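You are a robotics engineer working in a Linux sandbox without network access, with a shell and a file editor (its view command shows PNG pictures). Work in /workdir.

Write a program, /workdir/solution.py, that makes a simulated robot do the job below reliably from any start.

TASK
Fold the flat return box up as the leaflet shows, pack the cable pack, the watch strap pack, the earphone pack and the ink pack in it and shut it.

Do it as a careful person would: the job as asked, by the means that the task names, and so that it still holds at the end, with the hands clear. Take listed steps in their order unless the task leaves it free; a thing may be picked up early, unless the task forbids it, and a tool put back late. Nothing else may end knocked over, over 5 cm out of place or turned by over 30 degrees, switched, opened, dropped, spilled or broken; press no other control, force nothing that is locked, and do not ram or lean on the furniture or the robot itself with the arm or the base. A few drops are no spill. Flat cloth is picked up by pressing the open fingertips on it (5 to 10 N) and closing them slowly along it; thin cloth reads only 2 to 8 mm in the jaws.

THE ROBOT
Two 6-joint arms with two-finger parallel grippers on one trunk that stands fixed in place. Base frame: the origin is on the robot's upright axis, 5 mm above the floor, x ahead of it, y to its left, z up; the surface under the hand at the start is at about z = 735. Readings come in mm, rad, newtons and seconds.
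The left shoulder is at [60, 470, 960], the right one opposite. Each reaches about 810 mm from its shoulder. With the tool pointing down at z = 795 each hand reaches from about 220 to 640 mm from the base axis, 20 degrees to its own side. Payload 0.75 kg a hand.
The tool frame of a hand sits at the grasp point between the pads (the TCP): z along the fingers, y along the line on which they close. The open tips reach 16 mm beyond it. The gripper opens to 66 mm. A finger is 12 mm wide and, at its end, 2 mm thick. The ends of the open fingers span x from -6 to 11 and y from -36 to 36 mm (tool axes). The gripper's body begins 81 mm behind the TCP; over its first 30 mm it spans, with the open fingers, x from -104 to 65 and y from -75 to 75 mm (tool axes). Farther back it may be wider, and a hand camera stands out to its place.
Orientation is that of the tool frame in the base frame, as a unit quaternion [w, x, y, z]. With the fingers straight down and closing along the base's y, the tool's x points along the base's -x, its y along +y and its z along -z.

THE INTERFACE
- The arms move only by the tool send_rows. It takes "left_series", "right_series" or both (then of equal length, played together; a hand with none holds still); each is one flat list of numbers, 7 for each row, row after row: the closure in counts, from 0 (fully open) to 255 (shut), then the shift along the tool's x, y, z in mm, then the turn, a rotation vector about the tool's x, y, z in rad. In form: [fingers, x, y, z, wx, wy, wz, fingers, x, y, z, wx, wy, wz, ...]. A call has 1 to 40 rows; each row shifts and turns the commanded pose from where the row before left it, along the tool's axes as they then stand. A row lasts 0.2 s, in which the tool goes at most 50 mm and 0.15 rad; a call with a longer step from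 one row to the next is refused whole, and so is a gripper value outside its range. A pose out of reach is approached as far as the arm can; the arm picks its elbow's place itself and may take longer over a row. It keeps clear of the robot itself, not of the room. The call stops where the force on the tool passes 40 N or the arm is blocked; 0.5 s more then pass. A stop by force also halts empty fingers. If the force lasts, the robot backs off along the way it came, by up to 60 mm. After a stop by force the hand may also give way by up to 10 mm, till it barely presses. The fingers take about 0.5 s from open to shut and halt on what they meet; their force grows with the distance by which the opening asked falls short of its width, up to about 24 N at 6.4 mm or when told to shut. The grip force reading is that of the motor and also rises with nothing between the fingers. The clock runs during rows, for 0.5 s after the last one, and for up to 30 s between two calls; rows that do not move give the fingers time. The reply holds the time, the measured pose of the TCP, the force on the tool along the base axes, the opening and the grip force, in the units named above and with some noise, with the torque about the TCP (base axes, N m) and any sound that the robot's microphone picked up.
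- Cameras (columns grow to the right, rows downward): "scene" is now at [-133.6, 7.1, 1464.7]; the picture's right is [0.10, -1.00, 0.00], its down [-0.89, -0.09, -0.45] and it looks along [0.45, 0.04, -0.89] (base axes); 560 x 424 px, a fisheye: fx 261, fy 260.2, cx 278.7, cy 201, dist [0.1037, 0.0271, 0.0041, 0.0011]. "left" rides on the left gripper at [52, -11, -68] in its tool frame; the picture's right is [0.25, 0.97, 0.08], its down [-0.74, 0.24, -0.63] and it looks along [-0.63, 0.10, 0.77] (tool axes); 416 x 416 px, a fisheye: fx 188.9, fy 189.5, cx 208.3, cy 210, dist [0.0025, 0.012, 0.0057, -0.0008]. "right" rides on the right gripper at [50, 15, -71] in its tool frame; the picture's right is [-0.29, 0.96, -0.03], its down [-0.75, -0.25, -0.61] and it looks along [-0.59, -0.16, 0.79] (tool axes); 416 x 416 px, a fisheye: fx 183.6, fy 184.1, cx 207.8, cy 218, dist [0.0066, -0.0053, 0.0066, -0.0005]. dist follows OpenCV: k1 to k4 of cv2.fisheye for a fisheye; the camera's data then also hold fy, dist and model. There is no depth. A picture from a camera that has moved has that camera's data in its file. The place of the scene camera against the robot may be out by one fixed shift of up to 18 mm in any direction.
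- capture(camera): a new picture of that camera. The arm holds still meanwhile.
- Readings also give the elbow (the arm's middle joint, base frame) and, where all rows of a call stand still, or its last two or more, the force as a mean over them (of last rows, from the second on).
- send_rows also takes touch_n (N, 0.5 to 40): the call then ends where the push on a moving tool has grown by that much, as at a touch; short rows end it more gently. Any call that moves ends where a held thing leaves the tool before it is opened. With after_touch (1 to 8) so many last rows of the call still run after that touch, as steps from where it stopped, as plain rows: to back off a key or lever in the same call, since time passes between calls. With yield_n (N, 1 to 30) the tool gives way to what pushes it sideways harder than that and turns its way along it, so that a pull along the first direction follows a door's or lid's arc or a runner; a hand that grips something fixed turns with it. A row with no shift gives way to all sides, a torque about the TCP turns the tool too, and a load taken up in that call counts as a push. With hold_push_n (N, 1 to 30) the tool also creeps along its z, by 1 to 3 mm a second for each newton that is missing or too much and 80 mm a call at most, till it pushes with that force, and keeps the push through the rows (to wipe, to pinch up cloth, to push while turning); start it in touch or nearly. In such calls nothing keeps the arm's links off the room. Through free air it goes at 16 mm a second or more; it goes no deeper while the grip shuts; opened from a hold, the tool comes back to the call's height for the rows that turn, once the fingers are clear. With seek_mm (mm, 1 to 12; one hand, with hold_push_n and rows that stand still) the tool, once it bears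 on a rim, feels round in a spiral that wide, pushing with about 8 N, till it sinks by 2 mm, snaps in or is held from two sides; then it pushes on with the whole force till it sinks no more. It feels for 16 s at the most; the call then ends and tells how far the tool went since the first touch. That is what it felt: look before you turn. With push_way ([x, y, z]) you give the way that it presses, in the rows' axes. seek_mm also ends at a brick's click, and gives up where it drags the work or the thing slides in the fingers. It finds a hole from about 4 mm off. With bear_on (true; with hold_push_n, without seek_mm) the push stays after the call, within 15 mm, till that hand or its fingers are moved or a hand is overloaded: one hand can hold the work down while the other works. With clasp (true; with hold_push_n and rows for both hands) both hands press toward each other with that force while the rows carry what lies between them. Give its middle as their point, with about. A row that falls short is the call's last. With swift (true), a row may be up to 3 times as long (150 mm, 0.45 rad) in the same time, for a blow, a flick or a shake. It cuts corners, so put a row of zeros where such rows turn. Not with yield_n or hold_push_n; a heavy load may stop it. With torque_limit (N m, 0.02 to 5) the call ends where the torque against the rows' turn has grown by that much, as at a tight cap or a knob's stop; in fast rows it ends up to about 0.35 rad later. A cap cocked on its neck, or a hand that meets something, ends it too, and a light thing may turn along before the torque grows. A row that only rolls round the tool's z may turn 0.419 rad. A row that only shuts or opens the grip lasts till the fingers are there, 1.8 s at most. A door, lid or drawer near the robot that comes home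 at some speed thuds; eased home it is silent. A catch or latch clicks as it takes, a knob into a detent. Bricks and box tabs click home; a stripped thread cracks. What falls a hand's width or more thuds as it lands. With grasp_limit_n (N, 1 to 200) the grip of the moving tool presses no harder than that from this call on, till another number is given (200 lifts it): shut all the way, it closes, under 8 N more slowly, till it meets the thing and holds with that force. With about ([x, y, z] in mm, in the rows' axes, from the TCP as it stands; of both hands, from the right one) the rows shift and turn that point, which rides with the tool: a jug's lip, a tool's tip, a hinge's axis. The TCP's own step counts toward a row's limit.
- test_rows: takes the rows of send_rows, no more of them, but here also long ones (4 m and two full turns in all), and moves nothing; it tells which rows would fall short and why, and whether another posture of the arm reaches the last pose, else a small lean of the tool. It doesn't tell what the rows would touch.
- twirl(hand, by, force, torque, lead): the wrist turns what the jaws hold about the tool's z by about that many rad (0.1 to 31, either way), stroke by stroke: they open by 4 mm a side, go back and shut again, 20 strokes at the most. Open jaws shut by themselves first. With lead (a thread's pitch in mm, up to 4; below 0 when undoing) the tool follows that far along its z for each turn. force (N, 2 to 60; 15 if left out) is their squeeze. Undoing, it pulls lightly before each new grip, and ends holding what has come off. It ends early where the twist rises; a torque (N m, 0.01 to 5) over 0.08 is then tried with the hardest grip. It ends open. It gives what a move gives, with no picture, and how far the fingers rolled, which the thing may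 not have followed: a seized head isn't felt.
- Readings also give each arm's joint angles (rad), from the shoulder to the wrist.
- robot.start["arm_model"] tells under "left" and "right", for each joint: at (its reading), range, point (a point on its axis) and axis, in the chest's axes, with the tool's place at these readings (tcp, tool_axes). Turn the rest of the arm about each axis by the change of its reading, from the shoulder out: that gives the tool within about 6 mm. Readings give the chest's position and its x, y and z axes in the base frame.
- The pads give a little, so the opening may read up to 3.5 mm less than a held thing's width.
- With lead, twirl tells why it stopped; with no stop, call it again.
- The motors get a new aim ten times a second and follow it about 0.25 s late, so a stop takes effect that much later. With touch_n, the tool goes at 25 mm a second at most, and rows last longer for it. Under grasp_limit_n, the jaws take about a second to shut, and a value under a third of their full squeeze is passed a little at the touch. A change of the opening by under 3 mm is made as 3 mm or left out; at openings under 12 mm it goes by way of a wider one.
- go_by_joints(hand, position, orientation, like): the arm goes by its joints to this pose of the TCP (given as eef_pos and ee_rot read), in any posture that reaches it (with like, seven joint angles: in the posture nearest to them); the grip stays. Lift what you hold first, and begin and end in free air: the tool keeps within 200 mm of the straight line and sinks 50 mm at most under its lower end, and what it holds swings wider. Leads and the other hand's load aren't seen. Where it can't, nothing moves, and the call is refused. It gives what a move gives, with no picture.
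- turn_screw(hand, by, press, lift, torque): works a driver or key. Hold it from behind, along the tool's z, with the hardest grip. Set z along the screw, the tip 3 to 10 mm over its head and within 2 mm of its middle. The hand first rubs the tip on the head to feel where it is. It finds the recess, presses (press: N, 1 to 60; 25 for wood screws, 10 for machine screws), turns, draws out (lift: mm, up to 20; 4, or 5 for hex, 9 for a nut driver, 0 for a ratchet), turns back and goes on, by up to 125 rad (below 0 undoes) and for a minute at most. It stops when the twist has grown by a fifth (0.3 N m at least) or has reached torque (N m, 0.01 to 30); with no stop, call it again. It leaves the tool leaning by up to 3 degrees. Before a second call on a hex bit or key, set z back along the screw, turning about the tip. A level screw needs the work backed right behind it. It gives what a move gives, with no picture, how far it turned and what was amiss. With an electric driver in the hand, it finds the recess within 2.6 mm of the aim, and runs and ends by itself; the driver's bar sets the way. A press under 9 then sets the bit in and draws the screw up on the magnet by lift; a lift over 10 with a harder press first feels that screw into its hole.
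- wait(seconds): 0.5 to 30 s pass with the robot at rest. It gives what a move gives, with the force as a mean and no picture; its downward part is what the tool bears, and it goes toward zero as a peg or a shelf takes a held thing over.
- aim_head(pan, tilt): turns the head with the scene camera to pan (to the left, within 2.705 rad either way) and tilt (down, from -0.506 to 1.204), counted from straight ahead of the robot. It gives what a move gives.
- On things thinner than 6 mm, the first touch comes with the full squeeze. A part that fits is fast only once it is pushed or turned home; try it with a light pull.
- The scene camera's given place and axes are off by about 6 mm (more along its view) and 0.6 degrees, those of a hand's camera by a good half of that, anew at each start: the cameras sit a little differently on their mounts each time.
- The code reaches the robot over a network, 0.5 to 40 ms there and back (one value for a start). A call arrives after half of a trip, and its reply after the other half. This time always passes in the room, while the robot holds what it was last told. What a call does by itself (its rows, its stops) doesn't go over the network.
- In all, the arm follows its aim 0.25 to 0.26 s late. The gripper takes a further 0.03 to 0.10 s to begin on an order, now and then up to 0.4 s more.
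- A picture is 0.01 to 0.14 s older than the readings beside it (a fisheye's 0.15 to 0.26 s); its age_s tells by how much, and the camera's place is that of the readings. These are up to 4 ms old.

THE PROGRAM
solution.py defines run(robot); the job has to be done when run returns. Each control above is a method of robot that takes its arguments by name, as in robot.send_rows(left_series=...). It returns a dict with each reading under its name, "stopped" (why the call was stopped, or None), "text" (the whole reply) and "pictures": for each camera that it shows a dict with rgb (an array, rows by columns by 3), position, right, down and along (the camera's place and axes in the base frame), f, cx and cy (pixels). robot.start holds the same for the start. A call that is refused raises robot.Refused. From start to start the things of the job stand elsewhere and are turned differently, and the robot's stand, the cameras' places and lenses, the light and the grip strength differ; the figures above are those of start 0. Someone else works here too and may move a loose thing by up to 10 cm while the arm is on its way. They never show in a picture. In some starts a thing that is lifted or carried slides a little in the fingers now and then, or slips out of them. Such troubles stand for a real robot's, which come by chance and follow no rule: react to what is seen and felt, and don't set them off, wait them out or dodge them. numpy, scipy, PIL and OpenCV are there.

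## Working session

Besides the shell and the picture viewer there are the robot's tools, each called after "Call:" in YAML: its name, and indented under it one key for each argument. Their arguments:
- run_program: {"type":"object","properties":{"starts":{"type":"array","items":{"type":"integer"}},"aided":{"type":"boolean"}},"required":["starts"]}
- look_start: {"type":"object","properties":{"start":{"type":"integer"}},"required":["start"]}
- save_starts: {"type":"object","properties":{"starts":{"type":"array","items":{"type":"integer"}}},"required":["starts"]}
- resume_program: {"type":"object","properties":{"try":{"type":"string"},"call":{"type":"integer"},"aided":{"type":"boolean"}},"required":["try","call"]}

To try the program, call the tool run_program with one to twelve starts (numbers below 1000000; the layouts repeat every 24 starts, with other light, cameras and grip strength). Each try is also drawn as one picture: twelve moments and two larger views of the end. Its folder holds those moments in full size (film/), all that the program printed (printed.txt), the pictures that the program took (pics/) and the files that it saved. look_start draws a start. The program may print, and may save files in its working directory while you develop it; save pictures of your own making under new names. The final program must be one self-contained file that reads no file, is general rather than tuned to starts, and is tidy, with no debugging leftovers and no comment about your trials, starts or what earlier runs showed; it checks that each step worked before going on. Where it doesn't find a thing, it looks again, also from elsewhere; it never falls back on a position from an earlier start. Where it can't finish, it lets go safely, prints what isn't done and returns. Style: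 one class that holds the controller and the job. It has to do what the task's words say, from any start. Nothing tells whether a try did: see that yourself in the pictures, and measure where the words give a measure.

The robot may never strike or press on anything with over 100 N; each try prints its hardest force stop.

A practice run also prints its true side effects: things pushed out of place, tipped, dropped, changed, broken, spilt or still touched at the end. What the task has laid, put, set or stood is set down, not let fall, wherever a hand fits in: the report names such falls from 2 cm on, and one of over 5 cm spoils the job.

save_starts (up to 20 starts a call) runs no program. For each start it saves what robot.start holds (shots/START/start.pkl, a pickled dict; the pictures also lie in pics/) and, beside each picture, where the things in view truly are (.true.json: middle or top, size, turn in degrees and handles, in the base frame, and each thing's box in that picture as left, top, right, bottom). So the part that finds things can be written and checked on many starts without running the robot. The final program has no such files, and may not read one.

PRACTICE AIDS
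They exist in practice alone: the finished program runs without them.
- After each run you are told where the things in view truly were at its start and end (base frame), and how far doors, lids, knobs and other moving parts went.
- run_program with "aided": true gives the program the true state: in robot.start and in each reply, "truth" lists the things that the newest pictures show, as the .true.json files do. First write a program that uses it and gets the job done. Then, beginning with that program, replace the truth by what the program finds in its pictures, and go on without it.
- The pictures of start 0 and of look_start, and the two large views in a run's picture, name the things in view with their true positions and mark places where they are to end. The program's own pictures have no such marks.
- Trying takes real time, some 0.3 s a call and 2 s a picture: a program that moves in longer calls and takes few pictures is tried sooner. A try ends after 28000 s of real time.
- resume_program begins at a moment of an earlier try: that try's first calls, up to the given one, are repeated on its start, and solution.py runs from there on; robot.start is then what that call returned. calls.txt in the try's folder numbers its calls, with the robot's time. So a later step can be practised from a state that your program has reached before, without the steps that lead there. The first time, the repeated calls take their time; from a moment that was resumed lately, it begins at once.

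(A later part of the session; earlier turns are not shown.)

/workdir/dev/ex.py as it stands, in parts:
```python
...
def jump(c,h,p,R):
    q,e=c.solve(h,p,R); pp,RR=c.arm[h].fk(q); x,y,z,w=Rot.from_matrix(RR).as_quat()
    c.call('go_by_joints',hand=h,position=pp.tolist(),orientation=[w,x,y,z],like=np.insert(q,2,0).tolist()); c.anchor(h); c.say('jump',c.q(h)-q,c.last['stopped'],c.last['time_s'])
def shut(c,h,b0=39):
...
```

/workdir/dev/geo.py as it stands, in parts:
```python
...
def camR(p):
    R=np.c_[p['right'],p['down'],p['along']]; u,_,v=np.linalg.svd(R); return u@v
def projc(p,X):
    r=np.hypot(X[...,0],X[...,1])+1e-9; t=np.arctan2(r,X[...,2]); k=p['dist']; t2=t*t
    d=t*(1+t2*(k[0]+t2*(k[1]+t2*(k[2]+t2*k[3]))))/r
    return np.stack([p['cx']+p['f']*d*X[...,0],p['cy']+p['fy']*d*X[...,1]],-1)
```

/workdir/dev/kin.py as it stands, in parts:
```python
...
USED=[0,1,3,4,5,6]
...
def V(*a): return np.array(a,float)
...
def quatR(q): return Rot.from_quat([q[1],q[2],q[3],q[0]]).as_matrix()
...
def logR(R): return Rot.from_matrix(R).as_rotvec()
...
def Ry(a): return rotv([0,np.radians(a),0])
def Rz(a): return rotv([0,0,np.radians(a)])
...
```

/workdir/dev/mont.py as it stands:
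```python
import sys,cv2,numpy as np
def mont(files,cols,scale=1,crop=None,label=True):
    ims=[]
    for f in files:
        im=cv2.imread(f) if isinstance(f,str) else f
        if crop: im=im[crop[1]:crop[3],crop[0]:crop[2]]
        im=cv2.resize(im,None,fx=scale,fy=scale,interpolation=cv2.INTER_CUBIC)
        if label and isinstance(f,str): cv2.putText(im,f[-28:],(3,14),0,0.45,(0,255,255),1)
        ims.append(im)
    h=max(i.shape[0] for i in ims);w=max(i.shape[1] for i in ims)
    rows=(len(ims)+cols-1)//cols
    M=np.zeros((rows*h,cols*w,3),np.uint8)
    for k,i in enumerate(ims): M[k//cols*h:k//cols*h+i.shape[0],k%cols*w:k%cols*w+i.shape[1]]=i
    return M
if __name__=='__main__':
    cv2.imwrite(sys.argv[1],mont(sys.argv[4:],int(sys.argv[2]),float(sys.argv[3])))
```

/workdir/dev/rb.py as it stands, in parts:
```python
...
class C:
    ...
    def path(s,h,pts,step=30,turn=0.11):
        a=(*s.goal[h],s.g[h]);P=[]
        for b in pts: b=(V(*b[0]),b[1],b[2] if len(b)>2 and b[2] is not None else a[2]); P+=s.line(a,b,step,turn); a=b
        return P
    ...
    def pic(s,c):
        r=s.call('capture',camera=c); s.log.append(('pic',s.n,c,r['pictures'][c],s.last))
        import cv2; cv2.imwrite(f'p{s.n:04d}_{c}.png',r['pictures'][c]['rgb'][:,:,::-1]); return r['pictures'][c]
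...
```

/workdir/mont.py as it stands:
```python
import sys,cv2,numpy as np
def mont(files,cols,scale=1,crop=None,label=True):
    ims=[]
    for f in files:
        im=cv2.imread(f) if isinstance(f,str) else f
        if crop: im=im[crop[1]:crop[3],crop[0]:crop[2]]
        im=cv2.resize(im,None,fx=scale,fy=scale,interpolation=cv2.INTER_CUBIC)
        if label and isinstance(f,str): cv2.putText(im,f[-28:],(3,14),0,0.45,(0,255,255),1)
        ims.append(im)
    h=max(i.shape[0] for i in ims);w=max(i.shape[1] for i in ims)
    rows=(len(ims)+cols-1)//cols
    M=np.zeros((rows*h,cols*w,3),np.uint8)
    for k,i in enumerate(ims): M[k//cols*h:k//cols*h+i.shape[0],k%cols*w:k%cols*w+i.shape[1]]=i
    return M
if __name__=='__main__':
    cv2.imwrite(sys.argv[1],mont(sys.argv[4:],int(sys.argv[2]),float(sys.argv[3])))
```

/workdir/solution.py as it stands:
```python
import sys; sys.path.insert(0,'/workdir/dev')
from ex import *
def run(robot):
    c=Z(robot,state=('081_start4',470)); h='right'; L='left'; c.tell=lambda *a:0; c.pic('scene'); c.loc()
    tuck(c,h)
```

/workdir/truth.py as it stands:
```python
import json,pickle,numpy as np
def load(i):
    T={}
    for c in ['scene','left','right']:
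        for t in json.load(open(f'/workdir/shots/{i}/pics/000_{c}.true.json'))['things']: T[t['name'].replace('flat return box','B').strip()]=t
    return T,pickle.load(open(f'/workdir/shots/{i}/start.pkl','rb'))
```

```bash
cd /workdir; f(){ echo "== $1"; sed 's/\.0\b//g; s/None/-/g; s/\([0-9]\)\.\([] ]\)/\1\2/g; s/,//g' runs/$1_start4/out.txt | tr -s ' ' | grep -v MARK | cut -c1-130; }; tail -n +4 runs/048_start4/solution.py; f 047; f 048; f 049 | head -7; f 050; f 051
```

```text
    c=Z(robot,state=('047_start4',152)); h='right'; c.pic('scene'); c.loc()
    c.lift('left',20); c.hold('left',(-20,135),42,14); c.pic(h); c.loc(); c.mark()
    out=V(0,-1,0); f=np.sign((c.B.T@c.goal[h][1][:,1])@out); R=lambda t:c.ori(f*out,out[:2]*t)
    PB=lambda p,t,g=66:c.at(p,R(t),g,f)
    c.go(h,[PB(chainpt(0,th,44,-1.5)-UP*22,0) for th in(40,50,60,70,80,90)]+[PB(V(0,-122.5,8),0),PB(V(0,-122.5,3),0)],5); c.rep('in',h,f,FW)
    A=V(0,-57,3); L=53; a=12
    def S(phi,n=22,sq=5):
        e=V(a+L*cosd(phi),L*sind(phi)); g=np.linalg.norm(e); return (*c.at(A,R(-np.degrees(np.arctan2(e[1],e[0]))),g,-f)[:2],G(g-sq),-UP*n-c.B@out*n*.15)
    c.play({h:[S(0,5,-1),S(0,12,-1),S(0,22,-1),S(0)]}); c.rep('press',h,-f,FW)
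    for P in((3,8,13,18,24),(30,36,42,48,54)): c.play({h:[S(p) for p in P]}); c.rep(P[-1],h,-f,FW)
    c.call('wait',seconds=5); c.pic(h); c.mark()
    c.play({h:[S(48,20,3),S(40,16,2),S(32,10,0),S(28,0,-2)]}); c.rep('back',h,-f,FW)
    c.go(h,[PB(chainpt(28,th,44,-1.5)-UP*28,min(0,90-th)) for th in(110,100,90,80,70)],5); c.rep('out',h,f,FW); c.lift(h,50); c.pic(h); c.pic('scene'); c.mark()
== 047
unreachable left [ 317.06 -206.16 748.31] 20.9 [ 1.21 1.21 0.71 -0.02 0.39 0.04]
unreachable left [ 317.06 -206.16 752.31] 14 [ 1.21 1.21 0.72 -0.02 0.4 0.04]
133 hold err [ 1.1 -2.8 5.9] F [-2.1 4.1 21.6] gap 0 box [371 -311 736] 11 0 lbe=-4 lfe=90 ls=80 rbe=-6 rs=79
138 in [ 1 -164.1 1.6] gap 56 1.7 F [ 3 -2 -2] [0 -0 -0 - - 89.6 89.9] [371 -311 736] 11 0
139 press [ 0.6 -164.2 -0.7] gap 56.3 1.6 F [ 4 -3 5] [-0 0 -0 - - 89.6 89.9] [371 -311 736] 11 0
140 close [ 0.7 -163.9 -0.7] gap 54.9 18.2 F [ 1 -10 26] [-0 0.2 -0.2 - - 89.6 89.9] [371 -311 736] 11 0
141 24 [ 1.1 -160.5 18 ] gap 53.8 14.8 F [-5 -8 32] [-0.1 11.6 12.4 - - 89.6 89.9] [371 -311 736] 11 0
142 36 [ 0.8 -155.7 26.6] gap 52.6 10.3 F [-3 -9 33] [-0.1 14.3 22.9 - - 89.6 89.9] [371 -311 736] 11 0
143 48 [ 0.9 -148.2 34.1] gap 50.4 7.6 F [-0 -7 30] [-0.1 9.7 42.2 - - 89.6 89.9] [371 -311 736] 11 0
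 >> stopped in row 4 (right hand): the held thing left the tool; the commanded pose is now the measured one
144 open [ 1.2 -160.1 18.2] gap 48.7 2.3 F [ 1 -1 3] [0 1.9 23.8 - - 89.6 89.9] [371 -312 736] 11 0
crimp [[17 -0 63] [28 8 62] [39 16 60] [50 24 58] [62 32 56] [73 41 53] [84 49 50]]
148 press [ -0.3 -100.6 1.8] gap 64.1 0.2 F [-1 -1 20] [-0 1.3 18.2 - - 89.6 89.9] [371 -312 736] 11 0
149 35 [ -0.5 -100.6 2.2] gap 59.1 0 F [-3 -2 22] [-0 7.3 28.3 - - 89.6 89.9] [371 -312 736] 11 0
150 59 [ -0.1 -100.6 2.5] gap 53.8 0.1 F [-3 -1 24] [-0 12.9 48.4 - - 89.6 89.9] [371 -312 736] 11 0
151 84 [ -0.8 -101.6 2.7] gap 45.1 0 F [-0 -2 23] [-0.1 9.9 75.5 - - 89.6 89.9] [371 -310 736] 11 0
152 back [ -0.5 -101.9 2.2] gap 64.4 0.1 F [ 2 -0 -1] [-0 2.1 37.7 - - 89.6 89.9] [371 -310 736] 11 0
157 at [ 1.2 -134.3 22.3] gap 29.7 0.1 F [ 1 -0 2] [-0 2.1 37.7 - - 89.6 89.9] [371 -310 736] 11 0
158 grip [ 0.7 -134.6 20.8] gap 1.7 33.3 F [ 1 -0 1] [2.6 3.6 41.4 - - 89.6 89.9] [371 -310 737] 11 1
160 30 [ 1.2 -122.2 51.5] gap 1.7 32.7 F [ 4 -4 -1] [7.5 7.1 57.1 - - 89.6 89.9] [370 -310 746] 11 7
161 60 [ -0.1 -92.6 68.3] gap 1.7 32.8 F [-3 -4 1] [13.3 11.5 74.1 - - 89.6 89.9] [367 -294 751] 10 9
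162 90 [ 1.8 -58.5 68 ] gap 1.7 32.9 F [-1 -5 2] [45.1 11.2 77 - - 89.6 89.9] [366 -284 743] 10 5
168 rel [ -1.4 -95.3 110.9] gap 29.7 0 F [-1 -1 -3] [25.3 2.6 41.6 - - 89.6 89.9] [364 -297 736] 11 0
== 048
158 hold err [-0.2 -0.6 0.5] F [-1.4 3.2 13.4] gap 0 box [371 -310 736] 11 0 iw=38 lbe=-4 lfe=90 rfe=90 wt=2
160 in [ -0.6 -127 2.6] gap 65 1.4 F [-1 -2 3] [1.8 8.4 68.3 - - 89.6 89.9] [371 -310 736] 11 0
161 press [ -0.2 -62.4 1.8] gap 61 1.7 F [ 1 -6 26] [2.1 9.7 70.8 - - 89.6 89.9] [371 -310 736] 11 0
162 24 [ -0.2 -62.6 2.2] gap 59.9 0 F [ 1 -7 20] [24.5 9.7 68.1 - - 89.6 89.9] [371 -310 736] 11 0
163 54 [ -1.3 -69.8 2.7] gap 53.5 0 F [ 0 -10 24] [47.4 10 69 - - 89.6 89.9] [371 -310 736] 11 0
166 back [ 1.6 -60.9 2.7] gap 66.1 0 F [ 3 -0 1] [32.1 6.9 59.3 - - 89.6 89.9] [371 -310 736] 11 0
167 out [ 1.3 -128.4 38.3] gap 66.1 0 F [-1 -1 1] [26.1 3.2 40.1 - - 89.6 89.9] [371 -310 737] 11 1
== 049
174 at [ 1.8 -137.5 44.8] gap 0 24.2 F [ 1 -1 2] [23.1 2.6 37.9 - - 89.6 89.9] [371 -310 736] 11 0
175 (40 7 95) [ 2.2 -111.7 66.2] gap 1.7 0.1 F [ 4 -2 -2] [38.1 5 48.1 - - 89.6 89.9] [371 -310 737] 11 1
176 (70 8 130) [ 1.5 -72.7 76.6] gap 20.7 0 F [ 1 -1 -2] [63 8.1 59 - - 89.6 89.9] [371 -310 739] 11 2
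177 (90 8 152) [ 1.9 -45.9 70.7] gap 30.8 0.1 F [-2 -2 2] [84.9 8 58.6 - - 89.6 89.9] [371 -310 737] 11 1
178 (90 10 180) [ 2.6 -37.7 57.7] gap 36.7 0.1 F [ 1 -1 4] [87.4 11 74.5 - 78.9 89.6 89.9] [371 -310 736] 11 0
180 (90 15 210) [ 3 -41.5 51 ] gap 31.6 3.1 F [-10 -1 30] [85.3 12.1 86.9 - 79 89.6 88.4] [371 -310 736] 11 0
== 050
181 (90 15 210 7) [ 2.3 -38.4 41.2] gap 36.7 0.4 F [ 0 -0 6] [87.4 12.5 101.2 - 82.3 89.9 90.3] [371 -310 736] 11 0
182 (90 30 235 0) [ 3 -44.2 34.9] gap 26.6 11.8 F [-8 0 24] [90.4 13.5 114.1 - 83 90.4 90.4] [371 -310 736] 11 0
183 (90 45 247 -2) [ 3.4 -47.8 32.2] gap 23 27.2 F [-8 1 27] [89.8 17.4 119.1 - 84.1 89.6 89.6] [371 -310 736] 11 0
184 (90 65 258 -3) [ 3.3 -50.3 30.6] gap 20.4 27.4 F [-11 -2 31] [89.7 23.5 120.2 - 85 89.6 89.6] [371 -310 736] 11 0
185 (90 90 270 -4) [ 3.4 -54.7 26.1] gap 16.2 19.4 F [-7 0 28] [90.1 35.5 122.8 - 86.3 89.7 89.7] [371 -310 736] 11 0
186 shut [ 3.3 -61.2 22.6] gap 9.2 27 F [-4 -2 20] [90.7 51.7 124 - 87.2 90 90] [371 -310 736] 11 0
== 051
189 (21 12) [ 1.3 -64.3 21.5] gap 12.6 7.3 F [3 1 0] [90.5 47.1 122.7 - 87.5 89.9 89.9] [370 -311 736] 10 0
 >> stopped in row 4 (right hand): the held thing left the tool; the commanded pose is now the measured one
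190 (12 12) [ -1 -65.9 13.7] gap 12.6 2.9 F [2 1 0] [90.4 53 120.3 - 87.6 89.9 89.9] [369 -312 736] 10 0
191 (12 0) [ 3.1 -66.7 13.8] gap 8.1 31.3 F [ 2 -0 -0] [90.6 57.2 122 - 87.7 90 90] [371 -311 736] 11 0
192 (7 0) [ 3.4 -67 13.3] gap 8.1 31.8 F [-7 -1 16] [90.6 58.3 121 - 87.7 90 90] [371 -311 736] 11 0
193 (9 13) [ 2.2 -67.3 11.4] gap 11.8 5.5 F [ 3 0 -3] [90.5 52.7 121.5 - 87.5 89.9 89.9] [371 -313 736] 11 0
194 (9 20) [ 2.6 -66.8 12 ] gap 20.2 1.5 F [ 3 -1 -1] [89.5 47 115.2 - 87.4 89.6 89.6] [372 -316 736] 11 0
```

```bash
cd /workdir; cat > t10.py <<'E'
import sys; sys.path.insert(0,'dev')
from truth import *; from geo import *; from mont import mont
I=[]
for i in range(24):
    T,S=load(i); p=S['pictures']['scene']; z=T['B']['centre'][2]
    xs=np.arange(800,80,-3.);ys=np.arange(520,-700,-3.); X=np.stack(np.meshgrid(xs,ys,[z],indexing='ij'),-1)[:,:,0]
    uv=projc(p,(X-p['position'])@camR(p)).astype(np.float32); im=cv2.remap(p['rgb'][:,:,::-1].copy(),uv[...,0],uv[...,1],1); im=cv2.convertScaleAbs(im,alpha=1.4)
    px=lambda x,y:(int((520-y)/3),int((800-x)/3))
    for x in(200,300,400,500,600):
        for y in range(-500,500,100): cv2.circle(im,px(x,y),2 if y==0 else 1,(0,255,255),-1)
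    cv2.putText(im,str(i),(5,230),0,.7,(255,255,255),2); I.append(im)
cv2.imwrite('v/a.png',mont(I,4))
E
python3 t10.py
```

```text
(no output)
```

View /workdir/v/a.png

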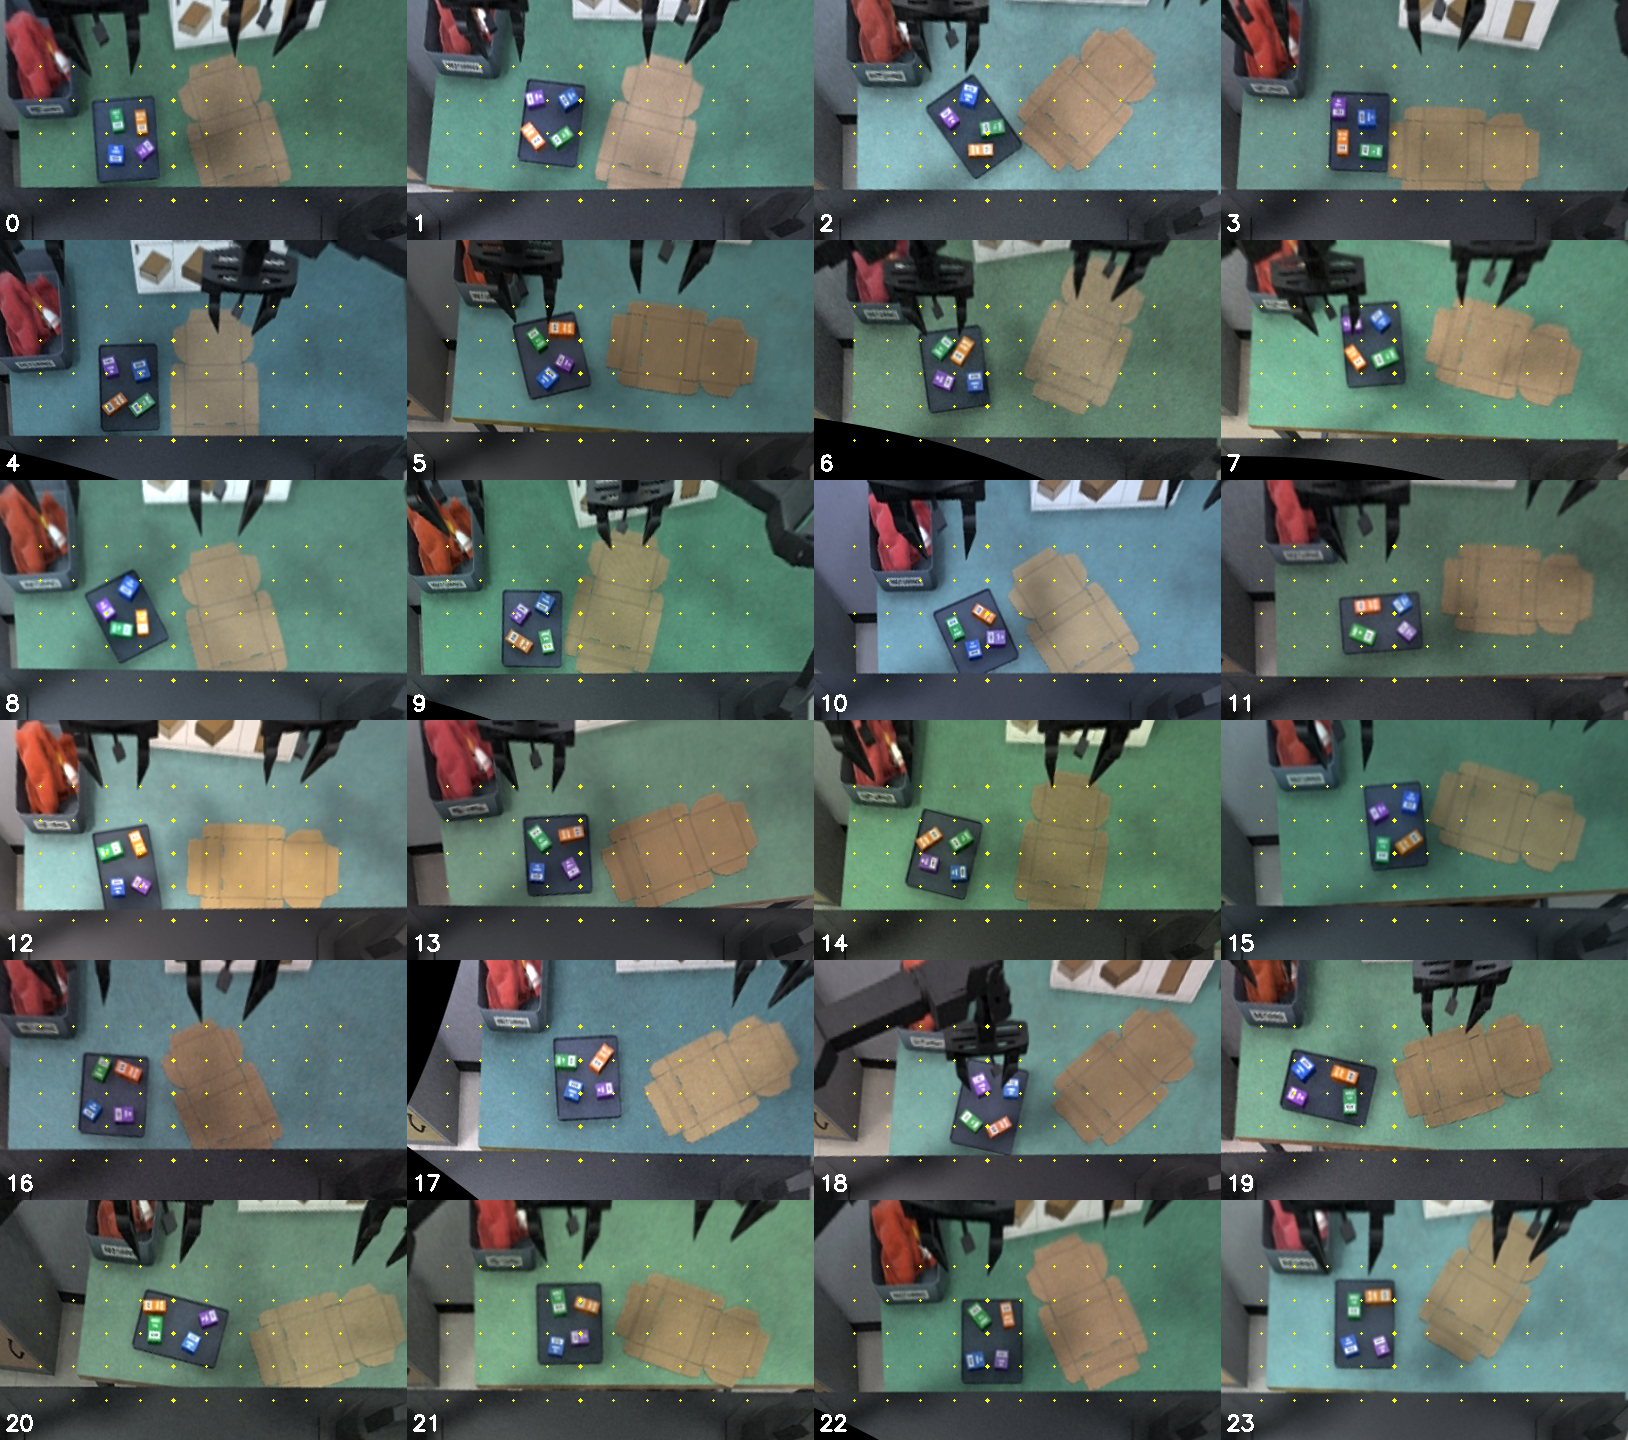

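```bash
cd /workdir; ls runs/055_start4/p0* runs/062_start4/p0* runs/065_start4/p0* runs/060_start4/p0* | xargs -n1 | sed 's/runs.//; s/_start4.p0/:/; s/.png//' | tr '\n' ' '; python3 mont.py v/a.png 3 1.35 runs/055_start4/p0125* runs/060_start4/p0217* runs/062_start4/p0254* $(ls runs/065_start4/p0*right* | head -2) $(ls runs/081_start4/p0*right* | tail -1)
```

```text
055:069_scene 055:095_scene 055:113_right 055:125_right 055:126_scene 055:137_right 055:150_right 055:163_right 060:213_left 060:217_right 060:222_right 060:227_scene 060:245_right 060:257_right 062:218_right 062:223_right 062:228_scene 062:244_right 062:256_right 062:259_scene 062:266_scene 062:270_scene 062:272_scene 062:273_right 062:289_right 062:293_right 062:300_right 065:303_scene 065:307_right 065:312_scene 065:327_right 065:331_right 065:339_right 065:349_right 065:357_right [ WARN:0@0.043] global loadsave.cpp:275 findDecoder imread_('runs/062_start4/p0254*'): can't open/read file: check file path/integrity
Traceback (most recent call last):
  File "/workdir/mont.py", line 16, in <module>
    cv2.imwrite(sys.argv[1],mont(sys.argv[4:],int(sys.argv[2]),float(sys.argv[3])))
                            ~~~~^^^^^^^^^^^^^^^^^^^^^^^^^^^^^^^^^^^^^^^^^^^^^^^^^^
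  File "/workdir/mont.py", line 7, in mont
    im=cv2.resize(im,None,fx=scale,fy=scale,interpolation=cv2.INTER_CUBIC)
cv2.error: OpenCV(4.12.0) /io/opencv/modules/imgproc/src/resize.cpp:4208: error: (-215:Assertion failed) !ssize.empty() in function 'resize'
```

View /workdir/v/a.png

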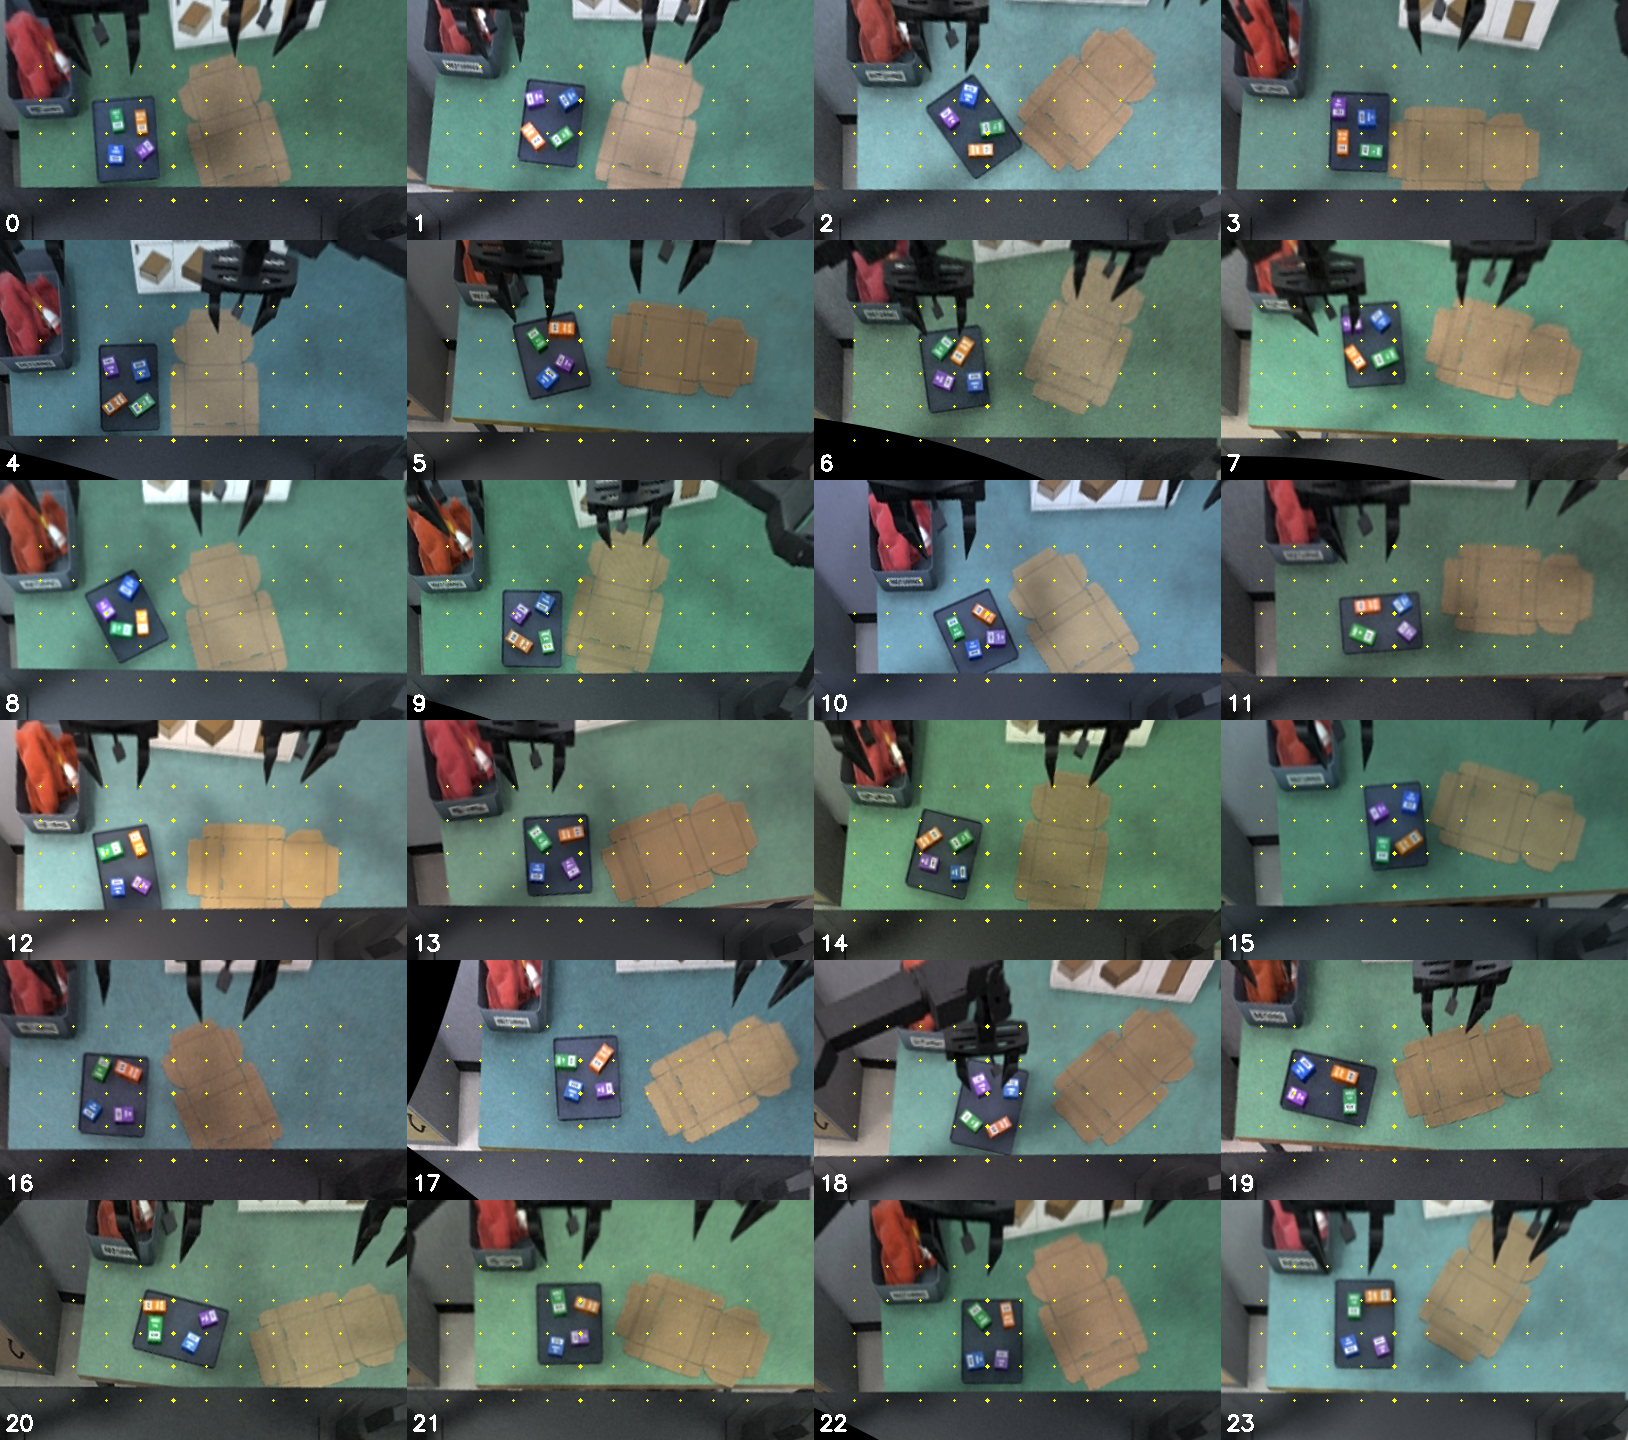

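```bash
cd /workdir; rm v/a.png; python3 mont.py v/a.png 3 1.2 runs/055_start4/p0125* runs/060_start4/p0217* runs/062_start4/p0256* runs/065_start4/p0331* runs/062_start4/p0273* $(ls runs/081_start4/p0*right* | tail -1)
```

```text
(no output)
```

View /workdir/v/a.png

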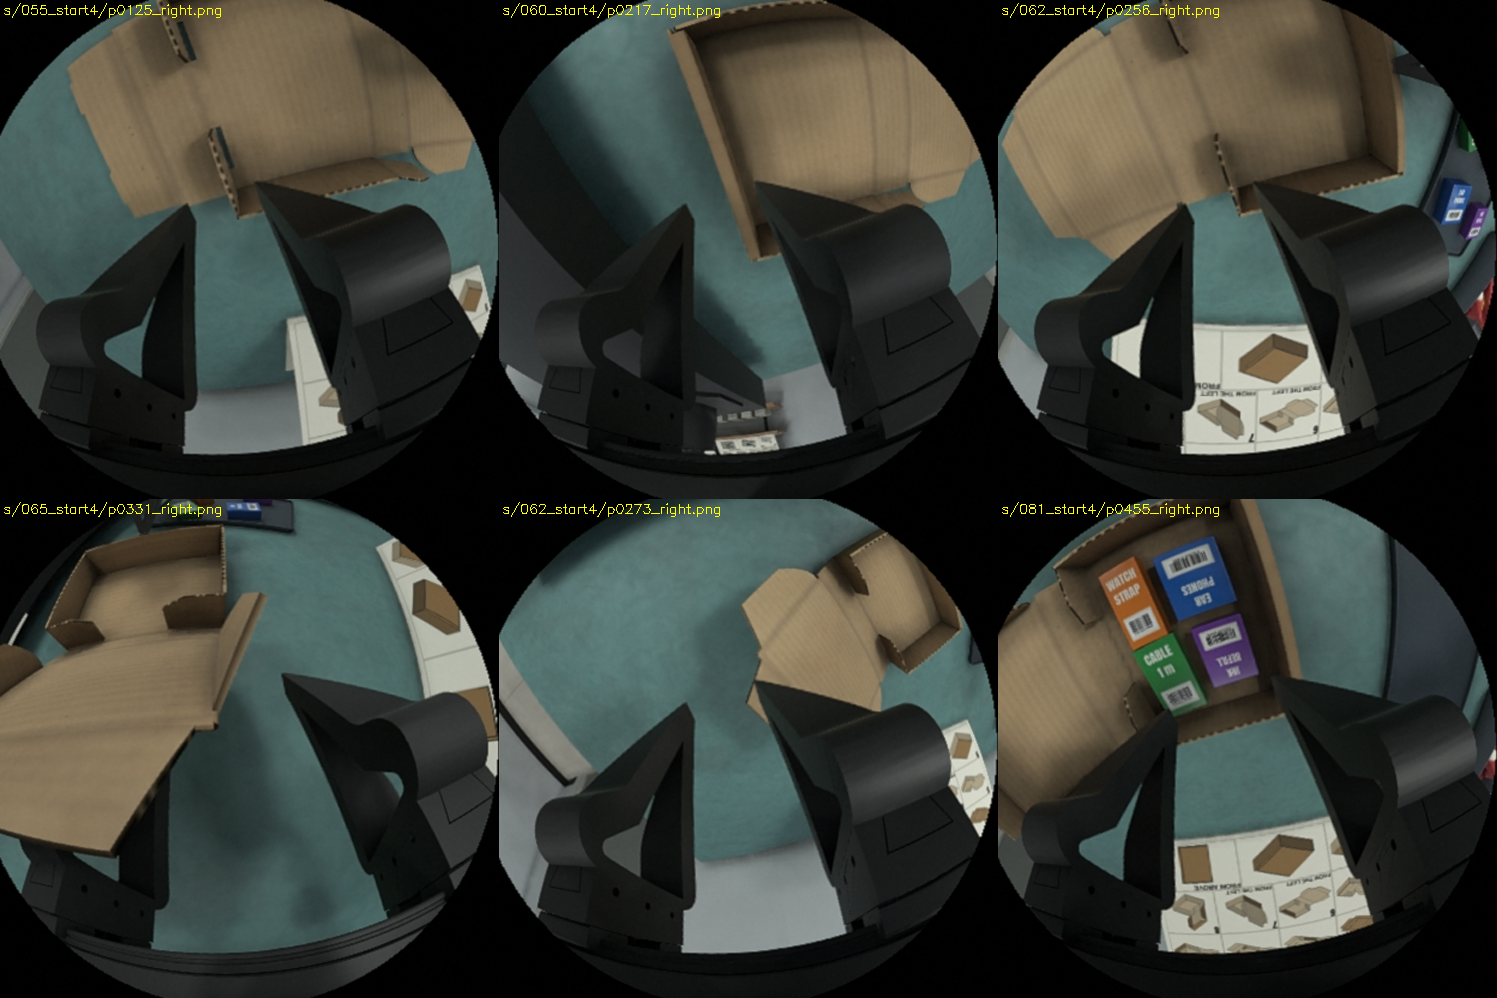

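```bash
cd /workdir; ls runs/055_start4/pics | head -6; cat runs/055_start4/pics/$(ls runs/055_start4/pics | grep -v true | grep json | tail -1); echo; python3 - <<'E'
import pickle,sys,json,glob; sys.path.insert(0,'dev')
from kin import *
np.set_printoptions(precision=4)
print(pickle.load(open('cal4.pkl','rb')))
f=sorted(glob.glob('runs/055_start4/pics/*.true.json'))
if f: print(json.load(open(f[-1]))['things'][-1])
L=pickle.load(open('runs/004_start4/log.pkl','rb')); print(type(L),len(L),[type(x) for x in L[5]], [l[0] for l in L[:9]])
E=[]
for l in L:
    r=l[-1]
    for h,s in(('right',1),('left',-1)):
        q=np.array(r[h+'_joint angles'])[USED]; d=np.degrees(q)
        A=Rz(s*d[0]); B=A@Ry(d[1]); C=B@Ry(d[2]); R=C@Rz(s*d[3])@Ry(d[4])@Rz(s*d[5])
        M=np.c_[B[:,0],B[:,2],C[:,2],C[:,0],R]
        E.append((M,np.array(r[h+'_eef_pos'])-V(60,-s*470,960),logR(R.T@quatR(r[h+'_ee_rot'])),r['chest position'],r['chest axes'][0]))
M=np.concatenate([e[0] for e in E]);b=np.concatenate([e[1] for e in E]);x=np.linalg.lstsq(M,b,rcond=None)[0];print(x,(M@x-b).std(),np.abs([e[2] for e in E]).max(0),np.ptp([e[3] for e in E],axis=0),np.ptp([e[4] for e in E],axis=0))
E
```

```text
085_scene.json
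085_scene.png
086_scene.json
086_scene.png
118_scene.json
118_scene.png
{"position": [335.8, -366.3, 844.7], "right": [0.0476, 0.9982, 0.0368], "down": [0.7662, -0.0601, 0.6397], "along": [0.6408, -0.0022, -0.7677], "f": 197.5, "cx": 196.7, "cy": 205.6, "fy": 198.1, "dist": [-0.0218, 0.0055, 0.0022, -0.0008], "model": "fisheye", "age_s": 0.21}
{'4': {'right': array([-0.0045,  0.0052, -0.0071,  0.0081, -0.0198,  0.052 , -6.4337, -0.007 , -0.8999,  0.0037,  0.0001,  2.4893, -2.1826, -0.7028, -0.0022,  0.0001,  0.0016]), 'left': array([-0.003 ,  0.0102, -0.0058,  0.0121,  0.0146, -0.0331,  1.9448,  0.8112,  0.0635, -0.0045, -0.0036,  0.2621,  1.2985,  2.8968,  0.0052,  0.0054,  0.0001])}, '9': {'right': array([ 0.0278,  0.0119,  0.0025, -0.1047, -0.0155,  0.0339, -3.0671,  7.75  ,  1.5083, -0.0097, -0.01  , -3.2123, -1.5596, -2.5394, -0.004 ,  0.0004,  0.0006])}}
<class 'list'> 331 [<class 'str'>, <class 'str'>, <class 'numpy.ndarray'>, <class 'numpy.ndarray'>, <class 'dict'>] ['start', 'move', 'move', 'move', 'pic', 'move', 'move', 'move', 'move']Traceback (most recent call last):
  File "<stdin>", line 12, in <module>
TypeError: list indices must be integers or slices, not str
```

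```bash
cd /workdir; python3 - <<'E'
import pickle,sys,json,glob; sys.path.insert(0,'dev')
from kin import *
np.set_printoptions(precision=4)
for run in('004_start4','004_start9'):
  L=pickle.load(open(f'runs/{run}/log.pkl','rb')); print([[type(x).__name__ for x in L[i]] for i in(0,1,4)])
  E=[]
  for l in L:
    r=[x for x in l if isinstance(x,dict) and 'time_s' in x][0]
    for h,s in(('right',1),('left',-1)):
        q=np.array(r[h+'_joint angles'])[USED]; d=np.degrees(q)
        A=Rz(s*d[0]); B=A@Ry(d[1]); C=B@Ry(d[2]); R=C@Rz(s*d[3])@Ry(d[4])@Rz(s*d[5])
        M=np.c_[B[:,0],B[:,2],C[:,2],C[:,0],R]
        E.append((M,np.array(r[h+'_eef_pos'])-V(60,-s*470,960),logR(R.T@quatR(r[h+'_ee_rot'])),r['chest position'],r['chest axes'][0]))
  M=np.concatenate([e[0] for e in E]);b=np.concatenate([e[1] for e in E]);x=np.linalg.lstsq(M,b,rcond=None)[0];print(x,(M@x-b).std(),np.abs([e[2] for e in E]).max(0),np.ptp([e[3] for e in E],axis=0),np.ptp([e[4] for e in E],axis=0))
from truth import load
print([(load(i)[1]['chest position'],load(i)[1]['chest axes'][0][1]) for i in range(0,24,4)])
E
ls runs/055_start4/pics | wc -l; ls runs/055_start4/pics | grep -c true
```

```text
[['str', 'dict'], ['str', 'str', 'ndarray', 'ndarray', 'dict'], ['str', 'str', 'dict', 'dict', 'list']]
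[ 59.4714 300.0587 299.9998  -0.0308  -0.0417   0.1059 199.9129] 0.3057619681471192 [0.0036 0.0035 0.0035] [0. 0. 0.] [0. 0. 0.]
[['str', 'dict'], ['str', 'str', 'ndarray', 'ndarray', 'dict'], ['str', 'str', 'dict', 'dict', 'list']]
[ 59.4258 300.0948 300.0445  -0.0321  -0.0525   0.15   199.8755] 0.24395562181815386 [0.0034 0.0044 0.0035] [0. 0. 0.] [0. 0. 0.]
[([0.0, 0.1, 960.0], 0.0001), ([-0.0, 0.0, 960.2], 0.0), ([0.1, 0.1, 959.9], -0.0005), ([0.1, -0.1, 959.9], 0.0), ([0.2, -0.2, 960.1], -0.0002), ([-0.1, 0.1, 959.9], 0.0)]
18
0
```

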